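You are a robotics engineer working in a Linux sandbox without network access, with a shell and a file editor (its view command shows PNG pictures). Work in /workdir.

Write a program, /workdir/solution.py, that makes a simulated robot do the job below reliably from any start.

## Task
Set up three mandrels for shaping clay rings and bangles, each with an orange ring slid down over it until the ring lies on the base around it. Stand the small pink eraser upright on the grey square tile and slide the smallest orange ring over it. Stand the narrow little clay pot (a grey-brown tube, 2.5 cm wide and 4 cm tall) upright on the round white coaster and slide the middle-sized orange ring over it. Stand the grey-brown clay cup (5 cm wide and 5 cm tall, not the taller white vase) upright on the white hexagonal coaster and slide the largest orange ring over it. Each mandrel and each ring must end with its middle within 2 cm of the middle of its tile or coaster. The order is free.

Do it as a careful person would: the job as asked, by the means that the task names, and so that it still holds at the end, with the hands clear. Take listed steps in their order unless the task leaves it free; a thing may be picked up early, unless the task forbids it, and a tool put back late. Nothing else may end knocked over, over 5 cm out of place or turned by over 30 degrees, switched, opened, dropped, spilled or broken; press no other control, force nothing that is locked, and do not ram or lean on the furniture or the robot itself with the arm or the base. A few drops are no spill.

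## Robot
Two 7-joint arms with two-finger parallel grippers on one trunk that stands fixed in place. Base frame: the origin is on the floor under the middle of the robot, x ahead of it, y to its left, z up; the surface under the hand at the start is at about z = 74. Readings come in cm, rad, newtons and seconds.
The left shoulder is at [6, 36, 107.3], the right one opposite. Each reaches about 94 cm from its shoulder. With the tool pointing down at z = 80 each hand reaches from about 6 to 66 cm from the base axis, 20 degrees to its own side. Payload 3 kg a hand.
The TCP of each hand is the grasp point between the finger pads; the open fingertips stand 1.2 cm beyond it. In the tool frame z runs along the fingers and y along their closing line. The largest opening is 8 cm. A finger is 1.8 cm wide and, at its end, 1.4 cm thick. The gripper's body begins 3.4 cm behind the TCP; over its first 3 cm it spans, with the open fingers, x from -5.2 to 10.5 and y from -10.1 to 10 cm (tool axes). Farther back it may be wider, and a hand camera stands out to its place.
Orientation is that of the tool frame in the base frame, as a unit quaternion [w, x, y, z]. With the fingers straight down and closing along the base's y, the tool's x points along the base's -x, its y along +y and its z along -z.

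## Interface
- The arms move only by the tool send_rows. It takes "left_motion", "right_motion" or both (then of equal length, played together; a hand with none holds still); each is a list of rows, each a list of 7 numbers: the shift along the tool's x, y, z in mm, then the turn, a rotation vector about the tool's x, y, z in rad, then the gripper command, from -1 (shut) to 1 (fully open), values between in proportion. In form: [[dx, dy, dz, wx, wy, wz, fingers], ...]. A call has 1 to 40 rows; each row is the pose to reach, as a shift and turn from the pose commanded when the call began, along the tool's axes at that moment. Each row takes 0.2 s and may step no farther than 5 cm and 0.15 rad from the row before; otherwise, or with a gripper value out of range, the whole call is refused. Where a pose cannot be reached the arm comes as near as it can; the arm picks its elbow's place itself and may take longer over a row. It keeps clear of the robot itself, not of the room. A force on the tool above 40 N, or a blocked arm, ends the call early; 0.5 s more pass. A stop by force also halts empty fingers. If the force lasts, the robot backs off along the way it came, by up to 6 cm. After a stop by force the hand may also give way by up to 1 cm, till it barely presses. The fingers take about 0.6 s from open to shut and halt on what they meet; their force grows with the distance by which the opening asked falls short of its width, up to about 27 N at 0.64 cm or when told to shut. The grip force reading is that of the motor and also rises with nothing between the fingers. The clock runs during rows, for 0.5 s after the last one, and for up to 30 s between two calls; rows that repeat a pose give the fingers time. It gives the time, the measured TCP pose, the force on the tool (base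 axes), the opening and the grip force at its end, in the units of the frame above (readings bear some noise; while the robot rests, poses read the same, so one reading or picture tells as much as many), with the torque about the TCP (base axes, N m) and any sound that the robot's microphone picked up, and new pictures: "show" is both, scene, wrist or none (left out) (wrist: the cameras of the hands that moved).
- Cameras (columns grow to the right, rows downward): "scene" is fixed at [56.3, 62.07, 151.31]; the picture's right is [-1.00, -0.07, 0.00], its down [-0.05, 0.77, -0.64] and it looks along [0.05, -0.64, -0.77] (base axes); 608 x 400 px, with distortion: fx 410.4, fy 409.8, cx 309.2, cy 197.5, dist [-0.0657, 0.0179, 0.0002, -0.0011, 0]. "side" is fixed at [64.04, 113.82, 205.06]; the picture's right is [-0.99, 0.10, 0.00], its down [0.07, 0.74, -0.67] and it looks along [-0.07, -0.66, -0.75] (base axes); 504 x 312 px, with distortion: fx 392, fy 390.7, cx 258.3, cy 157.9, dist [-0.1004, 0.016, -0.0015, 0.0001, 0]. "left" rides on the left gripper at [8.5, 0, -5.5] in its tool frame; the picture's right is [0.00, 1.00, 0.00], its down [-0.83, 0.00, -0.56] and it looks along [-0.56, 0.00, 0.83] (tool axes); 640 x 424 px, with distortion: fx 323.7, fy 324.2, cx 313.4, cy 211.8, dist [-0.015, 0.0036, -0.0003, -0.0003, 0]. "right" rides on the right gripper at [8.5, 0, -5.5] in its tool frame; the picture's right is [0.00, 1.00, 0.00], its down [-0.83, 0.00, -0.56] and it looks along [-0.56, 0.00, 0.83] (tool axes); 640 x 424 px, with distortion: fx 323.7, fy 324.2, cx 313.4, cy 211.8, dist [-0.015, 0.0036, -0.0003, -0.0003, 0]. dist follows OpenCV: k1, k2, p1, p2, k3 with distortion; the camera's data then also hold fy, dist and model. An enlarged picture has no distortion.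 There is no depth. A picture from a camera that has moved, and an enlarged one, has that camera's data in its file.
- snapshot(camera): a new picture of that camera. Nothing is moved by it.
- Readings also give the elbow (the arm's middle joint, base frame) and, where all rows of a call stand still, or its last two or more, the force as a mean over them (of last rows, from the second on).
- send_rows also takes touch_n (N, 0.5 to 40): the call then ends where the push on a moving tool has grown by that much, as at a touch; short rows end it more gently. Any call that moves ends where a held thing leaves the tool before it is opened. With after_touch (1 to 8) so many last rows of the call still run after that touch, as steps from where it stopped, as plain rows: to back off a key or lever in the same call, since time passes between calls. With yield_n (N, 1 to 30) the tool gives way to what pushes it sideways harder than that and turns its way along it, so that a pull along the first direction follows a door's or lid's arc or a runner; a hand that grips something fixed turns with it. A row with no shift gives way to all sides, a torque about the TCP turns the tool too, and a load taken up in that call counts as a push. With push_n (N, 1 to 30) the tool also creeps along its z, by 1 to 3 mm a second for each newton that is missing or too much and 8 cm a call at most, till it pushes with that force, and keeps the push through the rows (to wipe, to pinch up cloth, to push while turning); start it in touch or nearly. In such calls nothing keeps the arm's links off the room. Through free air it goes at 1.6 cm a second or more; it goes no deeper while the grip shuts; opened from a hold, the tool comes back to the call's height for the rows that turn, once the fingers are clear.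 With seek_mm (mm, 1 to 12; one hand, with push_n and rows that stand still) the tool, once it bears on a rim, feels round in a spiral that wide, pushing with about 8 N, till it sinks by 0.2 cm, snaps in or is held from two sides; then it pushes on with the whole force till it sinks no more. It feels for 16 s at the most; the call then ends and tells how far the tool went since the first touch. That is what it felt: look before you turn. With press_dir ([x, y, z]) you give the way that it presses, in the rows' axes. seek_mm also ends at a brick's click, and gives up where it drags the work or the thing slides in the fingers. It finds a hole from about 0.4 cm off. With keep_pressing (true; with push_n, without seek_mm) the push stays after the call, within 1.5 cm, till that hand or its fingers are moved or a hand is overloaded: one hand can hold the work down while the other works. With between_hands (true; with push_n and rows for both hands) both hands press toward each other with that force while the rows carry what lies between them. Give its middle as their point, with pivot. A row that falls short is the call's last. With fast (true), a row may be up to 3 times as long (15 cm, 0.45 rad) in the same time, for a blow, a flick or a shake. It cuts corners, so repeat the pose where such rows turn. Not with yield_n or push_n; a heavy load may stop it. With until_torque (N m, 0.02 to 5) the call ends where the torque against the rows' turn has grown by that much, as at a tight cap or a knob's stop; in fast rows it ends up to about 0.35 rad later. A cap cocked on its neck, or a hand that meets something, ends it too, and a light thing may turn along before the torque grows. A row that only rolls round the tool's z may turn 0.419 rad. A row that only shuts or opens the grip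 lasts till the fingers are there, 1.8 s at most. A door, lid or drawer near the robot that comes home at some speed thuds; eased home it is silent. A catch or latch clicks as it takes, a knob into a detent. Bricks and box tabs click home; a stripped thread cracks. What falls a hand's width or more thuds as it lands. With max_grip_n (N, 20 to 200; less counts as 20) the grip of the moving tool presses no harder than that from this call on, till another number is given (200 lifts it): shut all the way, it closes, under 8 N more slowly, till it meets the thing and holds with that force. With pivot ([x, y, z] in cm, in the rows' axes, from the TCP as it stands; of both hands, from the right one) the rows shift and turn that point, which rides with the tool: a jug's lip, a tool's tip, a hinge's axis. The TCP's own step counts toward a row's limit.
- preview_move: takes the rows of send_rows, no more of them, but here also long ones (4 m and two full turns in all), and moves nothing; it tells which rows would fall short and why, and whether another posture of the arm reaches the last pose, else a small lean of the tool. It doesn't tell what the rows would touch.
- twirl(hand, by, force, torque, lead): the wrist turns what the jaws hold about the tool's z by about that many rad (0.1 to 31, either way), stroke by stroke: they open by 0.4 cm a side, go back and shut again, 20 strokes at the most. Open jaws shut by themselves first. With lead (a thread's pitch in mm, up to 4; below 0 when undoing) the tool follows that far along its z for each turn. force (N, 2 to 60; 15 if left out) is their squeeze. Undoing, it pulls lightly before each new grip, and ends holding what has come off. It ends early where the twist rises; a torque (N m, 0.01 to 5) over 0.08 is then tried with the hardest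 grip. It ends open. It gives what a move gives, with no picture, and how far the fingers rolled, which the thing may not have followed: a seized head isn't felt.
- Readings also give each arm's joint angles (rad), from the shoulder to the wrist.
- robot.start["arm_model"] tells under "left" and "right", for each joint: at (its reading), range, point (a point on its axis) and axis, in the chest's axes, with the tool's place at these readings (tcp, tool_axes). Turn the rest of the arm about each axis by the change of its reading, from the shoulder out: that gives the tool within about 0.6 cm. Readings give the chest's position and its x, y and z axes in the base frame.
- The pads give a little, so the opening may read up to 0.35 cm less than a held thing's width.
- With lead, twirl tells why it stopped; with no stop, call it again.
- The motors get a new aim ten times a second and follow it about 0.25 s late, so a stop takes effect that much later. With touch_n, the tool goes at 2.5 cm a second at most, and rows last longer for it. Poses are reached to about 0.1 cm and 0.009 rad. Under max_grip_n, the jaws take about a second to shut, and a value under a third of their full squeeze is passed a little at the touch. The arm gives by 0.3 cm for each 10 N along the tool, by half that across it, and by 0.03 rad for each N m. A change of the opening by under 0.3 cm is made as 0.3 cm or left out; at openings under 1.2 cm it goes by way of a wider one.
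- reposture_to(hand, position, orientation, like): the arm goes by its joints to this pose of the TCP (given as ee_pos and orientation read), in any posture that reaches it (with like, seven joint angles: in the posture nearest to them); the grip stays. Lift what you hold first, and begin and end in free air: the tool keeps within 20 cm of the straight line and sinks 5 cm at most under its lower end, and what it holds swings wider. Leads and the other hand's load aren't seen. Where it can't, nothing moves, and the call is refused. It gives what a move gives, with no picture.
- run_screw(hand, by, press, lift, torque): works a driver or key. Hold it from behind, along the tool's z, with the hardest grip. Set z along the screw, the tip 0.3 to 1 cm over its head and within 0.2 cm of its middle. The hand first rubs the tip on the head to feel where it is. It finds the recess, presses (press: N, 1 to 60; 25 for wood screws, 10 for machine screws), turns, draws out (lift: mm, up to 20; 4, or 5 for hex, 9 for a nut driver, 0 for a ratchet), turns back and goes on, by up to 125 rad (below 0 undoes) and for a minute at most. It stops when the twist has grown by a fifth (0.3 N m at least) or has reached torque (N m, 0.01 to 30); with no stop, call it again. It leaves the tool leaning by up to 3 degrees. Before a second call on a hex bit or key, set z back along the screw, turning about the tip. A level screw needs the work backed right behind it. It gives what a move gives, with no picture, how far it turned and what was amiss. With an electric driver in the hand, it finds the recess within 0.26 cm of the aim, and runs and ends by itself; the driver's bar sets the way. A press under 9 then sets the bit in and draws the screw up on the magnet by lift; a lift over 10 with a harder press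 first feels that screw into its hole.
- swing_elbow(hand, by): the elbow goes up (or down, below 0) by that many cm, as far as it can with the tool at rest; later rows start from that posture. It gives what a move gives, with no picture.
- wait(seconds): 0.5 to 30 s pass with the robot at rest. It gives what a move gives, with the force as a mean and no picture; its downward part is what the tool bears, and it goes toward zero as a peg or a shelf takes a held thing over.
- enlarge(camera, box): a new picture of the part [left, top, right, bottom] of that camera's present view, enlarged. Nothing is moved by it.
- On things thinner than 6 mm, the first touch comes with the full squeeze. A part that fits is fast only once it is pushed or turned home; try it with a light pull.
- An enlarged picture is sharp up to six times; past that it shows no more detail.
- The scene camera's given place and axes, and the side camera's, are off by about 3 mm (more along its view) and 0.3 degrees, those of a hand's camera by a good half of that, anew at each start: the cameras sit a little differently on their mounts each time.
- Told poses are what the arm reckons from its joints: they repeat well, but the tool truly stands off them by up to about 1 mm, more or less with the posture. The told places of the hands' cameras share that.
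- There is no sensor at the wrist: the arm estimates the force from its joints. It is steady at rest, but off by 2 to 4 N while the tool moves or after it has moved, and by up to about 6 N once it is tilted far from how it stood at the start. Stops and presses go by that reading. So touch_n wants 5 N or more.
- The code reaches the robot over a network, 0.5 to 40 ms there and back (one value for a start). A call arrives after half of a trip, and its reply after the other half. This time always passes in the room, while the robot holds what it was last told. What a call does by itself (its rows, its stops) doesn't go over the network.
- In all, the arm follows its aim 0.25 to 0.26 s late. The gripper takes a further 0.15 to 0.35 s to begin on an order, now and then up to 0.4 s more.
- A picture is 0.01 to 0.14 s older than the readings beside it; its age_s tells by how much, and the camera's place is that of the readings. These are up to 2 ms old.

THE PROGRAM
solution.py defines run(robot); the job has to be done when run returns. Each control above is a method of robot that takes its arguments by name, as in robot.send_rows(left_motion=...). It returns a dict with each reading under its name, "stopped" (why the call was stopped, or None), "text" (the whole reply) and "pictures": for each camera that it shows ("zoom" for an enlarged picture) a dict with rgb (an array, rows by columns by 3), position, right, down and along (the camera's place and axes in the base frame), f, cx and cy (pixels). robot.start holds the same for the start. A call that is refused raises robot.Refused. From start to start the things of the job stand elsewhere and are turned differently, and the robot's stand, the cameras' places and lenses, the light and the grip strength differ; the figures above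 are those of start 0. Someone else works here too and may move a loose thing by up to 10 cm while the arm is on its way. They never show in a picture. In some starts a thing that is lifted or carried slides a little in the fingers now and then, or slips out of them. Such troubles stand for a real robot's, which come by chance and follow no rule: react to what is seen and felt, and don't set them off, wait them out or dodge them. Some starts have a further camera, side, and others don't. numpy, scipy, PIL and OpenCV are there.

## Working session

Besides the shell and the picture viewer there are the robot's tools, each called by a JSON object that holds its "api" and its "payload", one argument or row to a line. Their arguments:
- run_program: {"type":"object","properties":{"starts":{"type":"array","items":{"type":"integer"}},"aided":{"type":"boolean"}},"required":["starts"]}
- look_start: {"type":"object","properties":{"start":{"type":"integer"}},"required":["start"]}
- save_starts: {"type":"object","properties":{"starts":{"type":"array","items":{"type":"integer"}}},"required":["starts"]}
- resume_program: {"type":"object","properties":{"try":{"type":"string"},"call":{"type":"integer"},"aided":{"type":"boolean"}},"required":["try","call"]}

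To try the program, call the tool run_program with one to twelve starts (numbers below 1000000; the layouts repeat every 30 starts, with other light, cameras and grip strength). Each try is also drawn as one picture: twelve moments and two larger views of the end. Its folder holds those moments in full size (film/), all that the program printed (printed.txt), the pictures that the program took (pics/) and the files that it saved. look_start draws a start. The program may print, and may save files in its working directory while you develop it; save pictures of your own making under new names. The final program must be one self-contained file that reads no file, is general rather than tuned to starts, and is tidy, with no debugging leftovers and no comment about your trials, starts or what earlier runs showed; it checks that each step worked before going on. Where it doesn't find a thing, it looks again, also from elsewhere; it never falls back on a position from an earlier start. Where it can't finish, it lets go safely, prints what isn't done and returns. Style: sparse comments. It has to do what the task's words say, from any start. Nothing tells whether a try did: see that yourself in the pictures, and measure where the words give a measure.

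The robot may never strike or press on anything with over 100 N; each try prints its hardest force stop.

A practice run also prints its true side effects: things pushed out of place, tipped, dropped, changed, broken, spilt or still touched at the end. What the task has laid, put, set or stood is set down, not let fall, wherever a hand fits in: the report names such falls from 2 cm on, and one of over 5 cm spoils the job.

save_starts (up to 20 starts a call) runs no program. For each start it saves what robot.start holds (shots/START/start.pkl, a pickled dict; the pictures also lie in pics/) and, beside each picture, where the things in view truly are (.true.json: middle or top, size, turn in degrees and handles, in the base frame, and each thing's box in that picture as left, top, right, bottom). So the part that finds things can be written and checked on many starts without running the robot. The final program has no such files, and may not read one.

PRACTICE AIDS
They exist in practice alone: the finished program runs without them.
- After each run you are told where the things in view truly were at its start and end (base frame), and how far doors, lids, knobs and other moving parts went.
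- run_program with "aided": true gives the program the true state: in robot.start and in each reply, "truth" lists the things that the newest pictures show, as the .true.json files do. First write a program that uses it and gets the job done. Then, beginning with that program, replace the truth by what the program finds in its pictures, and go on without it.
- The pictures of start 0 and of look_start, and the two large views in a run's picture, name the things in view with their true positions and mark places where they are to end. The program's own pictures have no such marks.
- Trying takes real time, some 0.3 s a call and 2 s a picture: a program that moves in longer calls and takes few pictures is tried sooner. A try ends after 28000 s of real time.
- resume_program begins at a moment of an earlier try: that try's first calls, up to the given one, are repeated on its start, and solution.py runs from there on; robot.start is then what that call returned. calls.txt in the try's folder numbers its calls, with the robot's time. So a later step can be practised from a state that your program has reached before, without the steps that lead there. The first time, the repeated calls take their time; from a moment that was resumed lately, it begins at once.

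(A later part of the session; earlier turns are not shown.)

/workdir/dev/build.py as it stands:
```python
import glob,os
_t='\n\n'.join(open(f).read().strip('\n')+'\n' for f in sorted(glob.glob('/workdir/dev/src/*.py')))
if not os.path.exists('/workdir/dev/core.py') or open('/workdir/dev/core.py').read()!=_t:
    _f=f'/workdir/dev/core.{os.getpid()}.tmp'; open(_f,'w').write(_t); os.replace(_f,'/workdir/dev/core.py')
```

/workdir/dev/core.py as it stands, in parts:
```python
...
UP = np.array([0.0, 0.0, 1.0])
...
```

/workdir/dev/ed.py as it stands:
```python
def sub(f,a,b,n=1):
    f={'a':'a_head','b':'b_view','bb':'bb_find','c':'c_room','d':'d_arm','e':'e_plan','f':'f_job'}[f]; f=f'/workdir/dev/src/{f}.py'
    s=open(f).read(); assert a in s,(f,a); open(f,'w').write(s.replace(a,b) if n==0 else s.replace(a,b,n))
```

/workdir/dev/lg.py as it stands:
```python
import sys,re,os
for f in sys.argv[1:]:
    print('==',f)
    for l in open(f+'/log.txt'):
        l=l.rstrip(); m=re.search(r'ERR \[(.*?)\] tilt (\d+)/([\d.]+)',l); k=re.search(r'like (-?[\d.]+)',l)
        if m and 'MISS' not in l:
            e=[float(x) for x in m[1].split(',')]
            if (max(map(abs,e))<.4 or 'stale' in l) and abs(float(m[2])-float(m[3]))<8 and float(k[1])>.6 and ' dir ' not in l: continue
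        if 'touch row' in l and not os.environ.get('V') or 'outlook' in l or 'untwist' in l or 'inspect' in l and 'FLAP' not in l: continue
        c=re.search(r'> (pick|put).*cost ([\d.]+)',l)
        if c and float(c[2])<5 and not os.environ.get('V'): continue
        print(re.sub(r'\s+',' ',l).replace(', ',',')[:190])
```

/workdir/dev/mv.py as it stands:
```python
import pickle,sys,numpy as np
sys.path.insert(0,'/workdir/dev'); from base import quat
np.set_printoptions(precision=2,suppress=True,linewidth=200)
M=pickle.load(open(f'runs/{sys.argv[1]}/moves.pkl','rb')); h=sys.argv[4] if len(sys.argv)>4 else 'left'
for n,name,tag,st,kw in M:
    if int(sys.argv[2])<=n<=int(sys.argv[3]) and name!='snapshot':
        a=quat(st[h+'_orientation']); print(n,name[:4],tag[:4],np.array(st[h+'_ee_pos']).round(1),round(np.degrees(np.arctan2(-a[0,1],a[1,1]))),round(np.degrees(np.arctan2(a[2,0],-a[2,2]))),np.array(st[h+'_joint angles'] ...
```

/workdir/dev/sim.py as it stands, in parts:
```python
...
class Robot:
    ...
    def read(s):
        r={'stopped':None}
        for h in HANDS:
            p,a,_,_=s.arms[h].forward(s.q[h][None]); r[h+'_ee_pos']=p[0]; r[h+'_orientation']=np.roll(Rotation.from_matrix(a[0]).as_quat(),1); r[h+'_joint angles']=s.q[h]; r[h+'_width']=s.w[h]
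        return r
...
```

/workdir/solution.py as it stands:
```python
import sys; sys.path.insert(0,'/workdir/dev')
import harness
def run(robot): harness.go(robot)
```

```bash
cd /workdir && sed -n 1000,1510p dev/core.py
```

```text
    def yaws(hand):
        return -SIDE[hand] * np.arange(-90.0, 225, 10)

    def distrust(self, hand, poses):
        """A cost for poses like those at which something went wrong."""
        return sum(15 * np.exp(-(((poses - pose) / [4, 4, 6, 30, 20]) ** 2).sum(-1)) for other, pose in self.failed if other == hand)

    @staticmethod
    def burden(strain, wrists, gap):
        return strain.max(1) + 30 * np.exp((WRIST_RADIUS - gap(wrists).min((1, 2))) / 0.7)

    def routes(self, hand, lows, load, lift, look):
        """The safest route for each low pose, with the load given in the tool frame."""
        away = camera_side(lows[:, 3]) * np.where(lows[:, 4:] > 0, -1, 1)
        aside = np.array([0.0, 3, 5.5])[:, None, None]
        shifts = [0 * aside * UP, (0 * aside + lift) * UP, lift * UP + aside * (away + 0.35 * UP), (lift + look) * UP + aside * away]
        low, lifted, moved, high = (shifted(lows, shift) for shift in shifts)
        samples = np.concatenate([between(low, lifted, 2 + int(lift)), between(lifted, moved, 4)[..., 1:, :],
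                                  between(moved, shifted(moved, 12 * UP), 7)[..., 1:, :]], -2)
        costs = 0.2 * aside[..., 0] + 0.6 * (lows[:, 4] / 20) ** 2
        for spheres, weight, scale in ((fingers(opening(load), load), 12, 0.3), (HAND_SHAPE[hand], 20, 0.45)):
            gaps = self.room.gap(to_base(samples, spheres[:, :3])) - spheres[:, 3]
            risks = weight * np.exp(np.minimum(-gaps.min(-1) / scale, 6))
            costs = costs + 0.5 * risks[..., :-5].max(-1) + 0.7 * risks[..., -6:].max(-1) + (gaps < 0).sum((-1, -2))
        spheres = np.vstack([fingers(opening(load)), HAND_SHAPE[hand]])
        over_table = (to_base(lows, spheres[:, :3])[..., 2] - spheres[:, 3]).min(-1) - TABLE
        costs = costs + 10 * np.exp(np.minimum(-over_table / 0.15, 5))
        best = costs.argmin(0), np.arange(len(lows))
        poses = np.stack([low[best], lifted[best], moved[best], high[best]], 1)
        approach = np.concatenate([shifted(poses[:, 3:], [[[0, 0, 12], [0, 0, 6]]]), poses[:, [3, 2, 1, 0, 0]]], 1)
        across = np.maximum(-SIDE[hand] * lows[:, 1] - 8, 0)
        costs = costs[best] + self.burden(*self.body.arms[hand].reach(approach), self.room.gap) + (across / 8) ** 2
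        costs += abs(lows[:, 3] + 40 * SIDE[hand]) / 300 + self.distrust(hand, lows)
        return [Route(hand, *pair) for pair in zip(poses, costs)]

    def grasps(self, hand, thing):
        """The best route for each way in which the thing can sit in the hand."""
        self.clear_of(thing.name)
        if thing.upright:
            choices = itertools.product([self.yaws(hand)], self.TILTS)
        else:
            yaws = np.degrees(np.arctan2(thing.axis[1], thing.axis[0])) + np.arange(-450, 451, 90)
            choices = itertools.product(yaws[abs(yaws + 65 * SIDE[hand]) < 160, None], self.STEEP_TILTS)
        for yaws, tilt in choices:
            lows = grasp_poses(thing, yaws, tilt)
            yield cheapest(self.routes(hand, lows, in_hand(thing, lows[0]), 0.5, 6.5))

    def low_poses(self, load, goal, yaws, tilt):
        """Poses that set the load down at the goal, and how far it must fall for the hand to miss the mandrel."""
        lows = grid([0], [0], [0], yaws, [tilt])
        axes = tool_axes(lows)
        lows = shifted(lows, goal.point(self.things) + load.carried(0, axes[0]).rise * UP - axes @ load.centre)
        fall, spheres = 0.0, to_base(lows[0], LEFT_HAND[:, :3])
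        while goal.mandrel and (self.things[goal.mandrel].distance(spheres + fall * UP) - LEFT_HAND[:, 3]).min() < 0.3:
            fall += 0.1
        return shifted(lows, fall * UP), fall

    def set_downs(self, hand, load, goal, tilt):
        self.clear_of(load.name, goal.base, goal.mandrel)
        lows, fall = self.low_poses(load, goal, self.yaws(hand), tilt)
        lift, look = (KINDS[goal.mandrel].height + 0.6 - fall, 3.0) if goal.mandrel else (1.0, 3.5)
        leans = np.degrees(np.arccos(np.clip(tool_axes(lows) @ load.axis @ goal.axes[:, 2], -1, 1)))
        hides_base = bool(goal.base) and tilt > 40
        extras = 2 * fall ** 2 + (leans / (3 if goal.mandrel else 6)) ** 2 + 25 * hides_base
        near = leans < leans.min() + 12
        return [replace(route, cost=route.cost + extra) for route, extra in zip(self.routes(hand, lows[near], load, lift, look), extras[near])]

    def best_set_down(self, hand, load, goal):
        tilts = np.unique(np.clip(goal.tilt(load) + np.array([-8, -4, 0, 4, 8]), -42, 62))
        return cheapest(route for tilt in tilts for route in self.set_downs(hand, load, goal, tilt))

    def transfer(self, thing, goal):
        """The grasp from which the thing is brought to the goal most safely, and the cost of both ends."""
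        best = Plan(thing.name, None, goal, self.TOO_RISKY)
        for grasp in sorted((grasp for hand in HANDS for grasp in self.grasps(hand, thing)), key=lambda route: route.cost):
            if grasp.cost < best.cost:
                load = in_hand(thing, grasp.poses[0])
                cost = grasp.cost + cheapest(self.set_downs(grasp.hand, load, goal, goal.tilt(load))).cost
                best = cheapest([best, Plan(thing.name, grasp, goal, cost)])
        return best

    def plan(self, name, goal):
        """How to bring a thing to its goal, by way of a free spot if that is safer."""
        thing = self.things[name]
        best = self.transfer(thing, goal)
        for stop in self.stops(name, not thing.upright) if best.cost > self.EASY else []:
            if best.cost > self.EASY and (stop.apart(thing) > 3 or stop.axis @ thing.axis < 0.8):
                first = self.transfer(thing, Goal(spot=stop.centre[:2], axes=stop.axes))
                if first.cost + 4 < best.cost:
                    best = cheapest([best, replace(first, cost=first.cost + 4 + self.transfer(stop, goal).cost)])
        return best

    def stops(self, name, also_lying):
        spot = self.free_spot(name).spot
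        return [standing(name, spot)] + [lying(name, spot, TABLE, turn) for turn in np.radians([180, 135, 225, 90, 270]) if also_lying]

    def refuge(self, hand, load):
        """A goal and a route to be rid of the load, upright if the grasp allows it."""
        goals = [Goal(spot=stop.centre[:2], axes=stop.axes) for stop in self.stops(load.name, True)]
        return min(((goal, self.best_set_down(hand, load, goal)) for goal in goals), key=lambda pair: pair[1].cost - 30 * pair[0].axes[2, 2])

    def supposing(self, things):
        return Planner(self.room, self.body, {**self.things, **{thing.name: thing for thing in things}}, self.failed)

    def mandrel_goal(self, base, mandrel, ring):
        """Off the middle of the base where that leaves the hand more room to bring the ring."""
        slack = {'tile': 1.1, 'round': 1.0, 'hex': 0.4}[base]
        goals, costs = [], []
        for spot in np.vstack([[0, 0], slack * camera_side(np.arange(0.0, 360, 45))[:, :2]]):
            goals.append(Goal(base, spot=spot))
            point = goals[-1].point(self.things)
            after = self.supposing([standing(mandrel, point, point[2])])
            costs.append(min(cheapest(after.set_downs(hand, held(ring, tilt), Goal(base, mandrel), tilt)).cost
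                             for hand in HANDS for tilt in (-30, -17, 0, 24)) + spot @ spot)
            if costs[0] < 2.5:
                break
        return goals[np.argmin(costs)]

    def free_spot(self, name):
        """A bare, roomy place on the bench that both hands reach."""
        self.clear_of(name)
        spots = self.room.places(np.s_[:, :, :1])[:, :, 0]
        space = np.minimum(self.room.field[:, :, 2], distances(~self.room.bare[..., None])[..., 0] + 1.5)
        worth = (np.minimum(space - KINDS[name].radius, 3) + 0.3 * np.minimum(self.room.field[:, :, 16], 14)
                 - np.linalg.norm(spots[..., :2] - [min(self.room.edge - 22, 52), 0], axis=-1) ** 2 / 200)
        return Goal(spot=spots.reshape(-1, 3)[worth.argmax(), :2])

    def outlook(self, hands, spot, offset, turn, load):
        """The hand and the pose from which a camera best looks down on a spot, with the hand turned by about so much."""
        self.room.furnish([])
        options = []
        for hand in hands:
            poses = shifted(grid((5, 0, -6), [0], TABLE + np.array([11, 16, 23]), self.yaws(hand)[::3], (0, 22)), np.append(spot[:2] + offset, 0))
            spheres = np.vstack([fingers(8.0, load), HAND_SHAPE[hand]])
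            strain, wrists = self.body.arms[hand].reach(poses[:, None])
            gaps = np.minimum((self.room.gap(to_base(poses, spheres[:, :3])) - spheres[:, 3]).min(1),
                              self.room.to_obstacles(wrists[:, -1]).min(1) - WRIST_RADIUS)
            folded = np.maximum(WRIST_RADIUS + 2 - self.room.to_shoulders(wrists[:, -1]).min(1), 0)
            eyes = to_base(poses, self.body.mount[hand][None])[:, 0]
            sight = self.room.gap(between(np.append(spot[:2], TABLE + 3), eyes, 30)).min(1)
            slant = np.linalg.norm(eyes[:, :2] - spot[:2] - offset, axis=1) / (eyes[:, 2] - TABLE)
            change = abs(abs(poses - self.body.pose(hand)) - [0, 0, 0, turn, 0]) @ [0.05, 0.05, 0, 0.02, 0]
            costs = (np.exp(5 - 2 * gaps) + 3 * folded + 10 * np.exp(-sight) + strain[:, -1] + 3 * slant + 0.3 * poses[:, 2]
                     + change + self.distrust(hand, poses) + (max(-SIDE[hand] * spot[1] - 8, 0) / 8) ** 2)
            options.append((costs.min(), hand, poses[costs.argmin()]))
        return min(options, key=lambda option: option[0])[1:]

    def awkwardness(self, hand, paths, twist=1.0):
        return self.burden(*self.body.arms[hand].follow(self.body.joints(hand), paths, twist), self.room.to_obstacles)

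    def intrusions(self, paths, spheres, wrists):
        """For each pose, by how much hand or wrist is too near the wall, too low, and too near a shoulder."""
        radii = np.append(spheres[:, 3], [WRIST_RADIUS] * 2)
        sizes, size = np.unique(radii, return_inverse=True)
        floors = np.array([np.maximum(self.room.floor(radius + 1.5), TABLE + radius + 2.4) for radius in sizes])
        found = []
        for path, wrist in zip(paths, wrists):
            points = np.concatenate([to_base(path, spheres[:, :3]), wrist], 1)
            back = np.maximum(radii + 1 - self.room.to_wall(points), 0).max(-1)
            points[..., 0] -= back[:, None]
            short = (floors[(size, *self.room.index(points)[:2])] - points[..., 2]).max(-1)
            found.append([back, short, np.maximum(radii + 1 - self.room.to_shoulders(points), 0).max(-1)])
        return np.swapaxes(found, 0, 1)

    def way(self, hand, onward, width, load):
        """A path to the first of these poses, round or over all that is in the way, and low when the hand carries."""
        self.clear_of()
        start, goal = self.body.pose(hand), onward[0]
        spots = np.vstack([grid(self.room.edge - np.array([8, 16, 26, 36]), range(-30, 41, 10)), (start + goal)[:2] / 2])
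        turns = [*between(start, goal, 3)[:, 3:], *between(start, goal, 3)[:, 3:] * [1, 0]]
        vias = np.unique([[*spot, max(start[2], goal[2]), *turn] for spot in spots for turn in turns], axis=0)
        paths = np.concatenate([between(start, vias, 24), between(vias, goal, 24)[:, 1:]], 1)
        spheres = np.vstack([fingers(width, load), HAND_SHAPE[hand]])
        wrists = self.body.arms[hand].follow(self.body.joints(hand), paths)[1]
        back, short, cramped = self.intrusions(paths, spheres, wrists)
        paths[..., 0] -= back
        need = paths[..., 2] + (short if load else np.maximum(short + 1.5, 0))
        need[:, [0, -1]] = np.maximum(need[:, [0, -1]], [start[2], goal[2]])
        steps = np.linalg.norm(np.diff(paths, axis=1, prepend=paths[:, :1]) * [1, 1, 0, 0.15, 0.2], axis=-1)
        along = steps.cumsum(1)
        paths[..., 2] = (need[:, None] - 0.8 * np.maximum(abs(along[:, None] - along[..., None]) - 2, 0)).max(-1)
        whole = np.concatenate([paths, np.tile(onward, (len(paths), 1, 1))], 1)
        awkward = np.array([self.awkwardness(hand, whole, twist) for twist in (0.35, 0.8)])
        costs = (steps * (1 + (paths[..., 2] - TABLE) * (0.3 if load else 0.02))).sum(1) + abs(np.diff(paths[..., 2])).sum(1)
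        best = (costs + 20 * cramped.sum(1) + 25 * np.log1p(awkward / 8).sum(0)).argmin()
        path = paths[best]
        return np.vstack([shifted(start, (path[0, 2] - start[2]) * UP), path, shifted(goal, (path[-1, 2] - goal[2]) * UP), goal]), awkward[:, best].min()


class Job:
    MAX_TURNS, MAX_SURVEYS = 45, 5
    TOUCH = 9

    def __init__(self, robot):
        self.body = Body(robot)
        self.things, self.fixtures, self.failed = {}, [], []
        self.planner, self.surveys, self.looks_left = None, 0, 2
        self.hand, self.load, self.gripped, self.aimed, self.exit = HANDS[0], None, None, None, None
        self.spots, self.attempts, self.planned, self.checked = [], 0, 0.0, set()
        self.picks = dict.fromkeys(KINDS, 0)
        self.edge = far_edge([self.body.view(self.body.shoot(hand, robot.start['pictures'][hand])) for hand in HANDS])

    @staticmethod
    def rest(hand):
        return np.array([48, 62 * SIDE[hand], TABLE + 34, 0.0, 0.0])

    def go(self, paths, speed=3.5, free=False):
        if not self.body.move(paths, speed, free):
            raise Trouble('the hand was stopped on its way', self.body.pose(*paths) if len(paths) == 1 else None)

    def unwind(self, hand):
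        x, y = self.body.pose(hand)[:2]
        self.body.unwind(hand, np.array([min(x, self.edge - 18), y, TABLE + 32]))

    def withdraw(self):
        self.back_out()
        for hand in sorted(self.body.stuck):
            self.unwind(hand)

    def glide(self, hand, onward):
        """Goes to the first of these poses, in a posture from which the arm can follow the others."""
        for unwound in (False, True):
            if unwound:
                self.unwind(hand)
            path, awkward = self.planner.way(hand, onward, max(self.body.width(hand), self.body.asked[hand]), self.load)
            if awkward < Planner.AWKWARD or unwound:
                self.go({hand: path}, 2.2 if self.load else 3.5, free=True)
                if self.planner.awkwardness(hand, onward[None])[0] < Planner.AWKWARD:
                    return
        raise Trouble('the arm cannot go on from its posture')

    def park(self, hands):
        for hand in hands:
            if self.planner and np.linalg.norm(self.body.pose(hand) - self.rest(hand)) > 5:
                self.glide(hand, self.rest(hand)[None])

    def travel(self, hand, onward):
        self.park(other for other in HANDS if other != hand)
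        self.hand, self.aimed = hand, (hand, onward[-1])
        self.glide(hand, onward)

    def descend(self, route, poses, leeway=0.0):
        """A touch within the leeway of the end, as of a fingertip on a base, only ends the descent."""
        self.exit = route.poses
        if not self.body.move({self.hand: poses}, 1.0, touch_n=self.TOUCH):
            here = self.body.pose(self.hand)
            if np.linalg.norm(here[:3] - poses[-1][:3]) >= leeway:
                raise Trouble('the hand met something on its way down', route.poses[0])
            self.go({self.hand: [shifted(here, 0.1 * UP)]})

    def back_out(self):
        """Leaves a grasp or a set-down the way the hand came in."""
        poses, self.exit = self.exit, None
        if poses is not None:
            here = self.body.pose(self.hand)
            passed = np.linalg.norm(poses[:, :3] - here[:3], axis=1).argmin()
            ahead = poses[passed + (poses[passed, 2] < here[2] + 0.1):]
            if len(ahead):
                self.go({self.hand: ahead}, 1.5)

    def sweep(self):
        """Three rows of pictures from high over the bench, the last with the hands turned round."""
        rows = ((29, 0, 34, ((33, -9), (20, -21), (6, -33))), (18, 0, 26, ((9, -28), (23, -15), (36, -3))),
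                (14, 180, 34, ((31, -8), (17, -19), (4, -31))))
        shots, shift = [], 4 * (self.surveys % 2 - 1)
        self.body.asked = dict.fromkeys(HANDS, 8.0)
        for back, turn, tilt, stops in rows:
            if turn:
                self.go({hand: [[self.edge - 18, y, TABLE + 30, -SIDE[hand] * yaw, 0] for yaw in (0, turn)]
                         for hand, y in zip(HANDS, (30, -15))}, 4.5, free=True)
            for stop in stops:
                self.go({hand: [[self.edge - back, y + shift, TABLE + 30, -SIDE[hand] * turn, tilt]]
                         for hand, y in zip(HANDS, stop)}, 4.5, free=True)
                shots += [self.body.shoot(hand) for hand in HANDS]
        self.go({hand: [[48, 30 * SIDE[hand], TABLE + 32, -SIDE[hand] * turn / 2, 0], self.rest(hand)] for hand in HANDS}, 4.5, free=True)
        for hand in HANDS:
            self.body.calibrate([shot for shot in shots if shot.hand == hand])
        return [self.body.view(shot) for shot in shots]

    def survey(self):
        """Maps the whole bench and finds the things on it."""
        self.park(HANDS)
        self.surveys += 1
        views = self.sweep()
        self.edge = far_edge(views, self.edge)
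        stereo = Stereo(views)
        points = stereo.points(self.edge - BENCH_DEPTH)
        carton = find_carton(points)
        self.fixtures = [carton] if carton else []
        for carton, view in itertools.product(self.fixtures, views):
            carton.hide_in(view)
        self.review(KINDS, Chart(views, (self.edge - 23, 0), (24, 60)))
        for view in views:
            view.cue_maps.clear()
        self.planner = Planner(Room(self.edge, stereo, points, carton, self.things.values()), self.body, self.things, self.failed)
        self.looks_left -= 1

    def others(self, name):
        return [thing for thing in self.things.values() if thing.name != name] + self.fixtures

    def missing(self):
        return [name for name in KINDS if name not in self.things and not (self.load and self.load.name == name)]

    def review(self, names, chart):
        for name in KINDS:
            if name in names:
                known, others = self.things.pop(name, None), self.others(name)
                covered = known and name in BASES and any(self.on_base(thing, known) for thing in self.things.values())
                if thing := find(name, chart, others, known) or covered and known:
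                    self.things[name] = thing

    def look(self):
        """A picture from the working hand, in which its load is measured anew."""
        view, tool = self.body.view(self.body.shoot(self.hand)), self.body.tool(self.hand)
        if self.load:
            if not self.holds():
                raise Trouble(f'the {self.load.kind.label} is not in the fingers')
            self.load = measure_load(self.load, self.gripped, view, self.others(None), *tool)
            view.screens = [self.load.carried(*tool)]
        return view

    def look_down(self, spot, offsets, turn=0):
        views = []
        for offset in offsets:
            hands = [self.hand] if self.load or views else HANDS
            hand, pose = self.planner.outlook(hands, spot, offset, 0 if views else turn, self.load)
            if not self.load:
                self.body.asked[hand] = 8.0
            self.travel(hand, pose[None])
            views.append(self.look())
        return Chart(views, spot, 15)

    def look_round(self, spot):
        """Finds the things near a spot again, and those that are missing: from one side, and if need be from the other."""
        near = [name for name, thing in self.things.items() if np.linalg.norm(thing.centre[:2] - spot[:2]) < 6]
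        for turn in (0, 180):
            if self.missing() or not turn:
                self.review(near + self.missing(), self.look_down(spot, ((3, 0), (-3, 5), (-3, -5)), turn))
        self.spots, self.looks_left = [], 2

    def sight(self, name, views):
        """Confirms in a first view that a thing is in its place, or refines that with a second; returns the correction."""
        known, others = self.things[name], self.others(name)
        if len(views) > 1:
            seen = rested(fit(known, views, others, [0.2, 0.2, 0.1, 0], UP, (0.3, 0.3, 1, 0)), others)
        else:
            seen = find(name, Chart(views, known.centre, 9), others, known)
        if seen is None or seen.apart(known) > 1.5 or seen.axis @ known.axis < 0.95:
            raise Trouble(f'the {known.kind.label} is not where it was', known.centre)
        self.things[name] = seen
        return seen.centre - known.centre

    def holds(self):
        return self.body.width(self.hand) > self.load.span(1) / 2

    def pick(self, name, route):
        hand, thing = route.hand, self.things[name]
        self.picks[name] += 1
        load = in_hand(thing, route.poses[0])
        self.body.asked[hand] = opening(load)
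        self.travel(hand, route.poses[::-1])
        route = route.moved(self.sight(name, [self.look()]))
        self.descend(route, [0.6 * route.poses[2] + 0.4 * route.poses[3]])
        route = route.moved(self.sight(name, [self.look()]))
        self.descend(route, route.poses[2::-1], leeway=0.7)
        route = route.moved((self.body.pose(hand) - route.poses[0])[:3])
        self.body.grip(hand, 0.0)
        if abs(self.body.width(hand) - load.span(1)) > 0.6:
            self.body.grip(hand, opening(load))
            raise Trouble(f'the fingers missed the {thing.kind.label}', thing.centre)
        self.load = self.gripped = replace(self.things.pop(name), axes=thing.axes).relative(*self.body.tool(hand))
        self.attempts = 0
        self.checked.clear()
        self.look()
        self.exit = route.poses[:3]
        self.back_out()

    def aim(self, route, goal, views):
        """The route again after a new look at the load and at what it goes on, and the fall left at its end."""
        axis = self.load.axis
        views.append(self.look())
        if goal.base:
            self.sight(goal.mandrel or goal.base, views)
        if self.load.axis @ axis < 0.985:
            raise Trouble(f'the {self.load.kind.label} has turned in the fingers')
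        lows, fall = self.planner.low_poses(self.load, goal, [route.poses[0, 3]], route.poses[0, 4])
        return route.moved((lows[0] - route.poses[0])[:3]), fall

    def put(self, goal, route):
        hand, name, views = self.hand, self.load.name, []
        self.attempts += 1
        self.travel(hand, route.poses[::-1])
        route, _ = self.aim(route, goal, views)
        self.descend(route, route.poses[2:0:-1])
        route, fall = self.aim(route, goal, views)
        self.exit = route.poses
        self.go({hand: route.poses[1:2]})
        self.body.move({hand: [shifted(route.poses[0], (0 if fall else -0.4) * UP)]}, 0.3, touch_n=self.TOUCH)
        self.look()
        there, floor = self.load.carried(*self.body.tool(hand)), goal.point(self.things)[2]
        if there.foot > floor + fall + 0.6:
            raise Trouble(f'the {there.kind.label} did not go all the way down', there.centre)
        self.body.grip(hand, opening(self.load))
        self.things[name], self.load = rested(replace(there, axes=goal.axes), self.others(name)), None
        self.back_out()
        self.sight(name, [self.look()])

    @staticmethod
    def on_base(thing, base):
        return bool(thing and base) and thing.upright and thing.apart(base) < 1.85 and thing.foot > TABLE + 0.3

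    def complete(self, *names):
        base, mandrel, ring = map(self.things.get, names)
        return self.on_base(mandrel, base) and self.on_base(ring, base) and ring.apart(mandrel) < ring.kind.bore

    def open_steps(self):
        missing = self.missing()
        for base, mandrel, ring in SETS:
            if base in missing or mandrel in missing or self.complete(base, mandrel, ring):
                continue
            stood = self.on_base(self.things.get(mandrel), self.things[base])
            strays = [name for name, thing in self.things.items() if name not in (*BASES, mandrel, stood and ring)
                      and thing.apart(self.things[base]) < thing.kind.radius + KINDS[ring].radius]
            if strays:
                yield strays[0], self.planner.free_spot(strays[0])
            elif not stood:
                yield mandrel, self.planner.mandrel_goal(base, mandrel, ring)
            elif ring not in missing:
                yield ring, Goal(base, mandrel)

    def choose(self):
        """The first open step, unless it keeps failing, or is hard and will be easier once the other sets are done."""
        put_off = []
        for name, goal in sorted(self.open_steps(), key=lambda step: self.picks[step[0]] // 5):
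            plan = self.planner.plan(name, goal)
            if plan.grasp:
                later = self.planner.supposing(standing(other, self.things[base].centre, self.things[base].top)
                                               for base, *pair in SETS for other in pair if name not in pair and base in self.things)
                if plan.cost <= Planner.EASY or plan.cost < later.plan(name, goal).cost + 2:
                    return plan
                put_off.append(plan)
        return min(put_off, key=lambda plan: plan.cost, default=None)

    def deliver(self, goal):
        """Sets the load down at its goal, or on a free spot if that cannot be done from this grasp."""
        route = goal and self.planner.best_set_down(self.hand, self.load, goal)
        if not route or route.cost > self.planned + 20:
            goal, route = self.planner.refuge(self.hand, self.load)
        self.put(goal, route)

    def inspect(self, names):
        """Looks down on a finished set once more."""
        spot = self.things[names[0]].centre
        self.review(names, self.look_down(spot, [(0, 0)]))
        if not self.complete(*names):
            raise Trouble(f'the {KINDS[names[0]].label} needs a closer look', spot)
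        self.checked.add(names)

    def turn(self):
        """Does the next thing that is called for; False when nothing is."""
        self.aimed = None
        if self.load and not self.holds():
            self.spots, self.load = [self.body.pose(self.hand)] * 2, None
        self.withdraw()
        if self.spots:
            self.look_round(self.spots.pop())
        elif self.load:
            self.deliver(dict(self.open_steps()).get(self.load.name) if self.attempts < 3 else None)
        elif self.missing() and self.looks_left and self.surveys < self.MAX_SURVEYS:
            self.survey()
        elif plan := self.choose():
            self.planned = plan.cost
            self.pick(plan.name, plan.grasp)
            self.deliver(plan.goal)
        elif unchecked := [names for names in SETS if self.complete(*names) and names not in self.checked]:
            self.inspect(unchecked[0])
        else:
            return False
        return True

    def leave(self):
        self.withdraw()
        if self.load and self.holds():
            self.deliver(None)
        self.park(HANDS)

    def persist(self, step, tries):
        """Repeats a step while it has more to do or runs into trouble."""
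        for _ in range(tries):
            try:
                if not step():
                    return
            except Trouble as trouble:
                print(f'Trying again: {trouble}.')
                if trouble.spot is not None:
                    self.spots = [trouble.spot] * 2
                if self.aimed:
                    self.failed.append(self.aimed)

    def do(self):
        self.persist(self.turn, self.MAX_TURNS)
        self.persist(self.leave, 4)
        for base, mandrel, ring in SETS:
            if not self.complete(base, mandrel, ring):
                print(f'Not done: the {KINDS[mandrel].label} on the {KINDS[base].label} with the {KINDS[ring].label} round it.')


def run(robot):
    Job(robot).do()
```

```bash
cd /workdir && V=1 python3 dev/lg.py runs/036_start583 | sed -n 1,400p | awk '/^\[(7[5-9]|8[0-9]|9[0-5]) /' | cut -c1-260; python3 dev/mv.py 036_start583 80 90 left
```

```text
[76 126s] > put goal(tile,eraser,[0.0,0.0]) left [60.41,-14.63,76.51,-90.0,-30.0] aside 3 cost 4.1
[85 139s] send_rows put {} stopped in row 2 (left hand): the force on the tool passed its limit at 40 N (the readings are from after the stop); the commanded pose is now the measured one
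[88 142s] > pick pot left [44.19,6.74,77.2,-30.0,0.0] aside 0 cost 0.1
80 send put [ 60.5 -14.6  79.6] -90 -30 [ 0.48  0.9   0.28  1.59  0.51  0.41 -1.38] [-1.  2.  1.] 3.3
82 send put [ 60.4 -14.7  79.5] -90 -30 [ 0.49  0.9   0.28  1.58  0.51  0.41 -1.38] [-1.  2.  0.] 3.3
83 send put [ 60.5 -14.7  76.4] -90 -30 [ 0.49  0.97  0.28  1.55  0.54  0.37 -1.43] [-2. -1.  6.] 3.3
85 send put [ 60.5 -14.7  76.2] -90 -30 [ 0.49  0.97  0.28  1.54  0.54  0.38 -1.43] [-2. -1.  3.] 5.21
86 send put [ 60.5 -14.7  76.2] -90 -30 [ 0.49  0.97  0.28  1.54  0.54  0.38 -1.43] [-2. -0.  2.] 5.21
87 send put [ 60.4 -11.7  82.5] -90 -30 [ 0.43  0.79  0.29  1.7   0.54  0.42 -1.42] [-2.  0.  0.] 5.21
89 send pick [50.7 -0.7 84.2] -54 -12 [ 0.89  0.42 -0.18  2.24  0.4   0.3  -0.57] [-1. -1.  1.] 4.09
90 send pick [44.2  6.8 84.1] -30 0 [ 1.14  0.27 -0.45  2.46  0.25  0.45 -0.06] [-1. -0.  0.] 4.09
```

```bash
cd /workdir && python3 - <<'EOF'
import sys
sys.path.insert(0,'dev')
from ed import sub
sub('f', "(0 if fall else -0.4) * UP", "(0 if fall else -0.25) * UP")
EOF
python3 dev/build.py && cp dev/core.py solution.py && python3 -m pyflakes solution.py; grep -n "optimize" solution.py; python3 - <<'EOF'
import ast,re
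src=open('/workdir/solution.py').read()
tree=ast.parse(src)
names=[n.name for n in ast.walk(tree) if isinstance(n,(ast.FunctionDef,ast.ClassDef))]
for n in set(names):
    if len(re.findall(r'\b'+n+r'\b',src))<2: print('unused',n)
for n in set(re.findall(r'\b[A-Z][A-Z_]+\b',src)):
    if len(re.findall(r'\b'+n+r'\b',src))<2: print('const once',n)
for n in set(re.findall(r'self\.(\w+)',src)):
    if len(re.findall(r'\b'+n+r'\b',src))<2: print('attr once',n)
print(max(map(len,src.splitlines())))
EOF
```

```text
12:from scipy import ndimage, optimize
const once INTER_AREA
const once BORDER_REPLICATE
const once LUT
const once DIST_MASK_PRECISE
const once BORDER_CONSTANT
153
python3.13: No module named pyflakes
```

```bash
cd /workdir && grep -n "import" dev/src/*.py && sed -i 's/from scipy import ndimage, optimize/from scipy import ndimage/' dev/src/*.py && python3 dev/build.py && cp dev/core.py solution.py && grep -n "^import\|^from" solution.py && python3 - <<'EOF'
import ast,re,builtins,symtable
src=open('/workdir/solution.py').read()
import importlib.util
spec=importlib.util.spec_from_file_location('s','/workdir/solution.py'); m=importlib.util.module_from_spec(spec)
import sys; sys.modules['s']=m; spec.loader.exec_module(m)
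def walk(t):
    for s in t.get_symbols():
        if s.is_global() and s.is_referenced() and not hasattr(m,s.get_name()) and not hasattr(builtins,s.get_name()): print('undefined',t.get_name(),s.get_name())
        if t.get_type()=='function' or str(t.get_type()).endswith('FUNCTION'):
            if s.is_local() and not s.is_referenced() and s.get_name() not in('_','self') and not s.get_name().startswith('.'):
                def used(c): return any(x.get_name()==s.get_name() for x in c.get_symbols()) or any(used(d) for d in c.get_children())
                if not any(used(c) for c in t.get_children()): print('unused local',t.get_name(),s.get_name())
    for c in t.get_children(): walk(c)
walk(symtable.symtable(src,'s','exec'))
EOF
df -h /workdir | tail -1; du -sh runs
```

```text
dev/src/a_head.py:6:import contextlib
dev/src/a_head.py:7:import itertools
dev/src/a_head.py:8:from dataclasses import dataclass, field, replace
dev/src/a_head.py:10:import cv2
dev/src/a_head.py:11:import numpy as np
dev/src/a_head.py:12:from scipy import ndimage, optimize
dev/src/a_head.py:13:from scipy.spatial.transform import Rotation
6:import contextlib
7:import itertools
8:from dataclasses import dataclass, field, replace
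10:import cv2
11:import numpy as np
12:from scipy import ndimage
13:from scipy.spatial.transform import Rotation
undefined top x
undefined top z
undefined top y
undefined top angle
undefined top hand
undefined top side
undefined top self
unused local hide_fingers width
unused local hide_fingers side
unused local __init__ textures
unused local smoothed sums
unused local match centres
unused local match turns
unused local floor_at spot
unused local genexpr floor
unused local find excluding
unused local pad_shift axes
unused local pad_shift width
unused local lambda trials
unused local distance points
unused local distances level
unused local fingers width
unused local fingers outline
unused local __init__ chest
unused local move part
unused local stops also_lying
unused local way turns
unused local way whole
unused local sweep shift
unused local sweep back
unused local sweep tilt
unused local sweep hand
unused local sweep y
unused local others name
/dev/vda        252G   12G   70G  15% /
9.1G	runs
```

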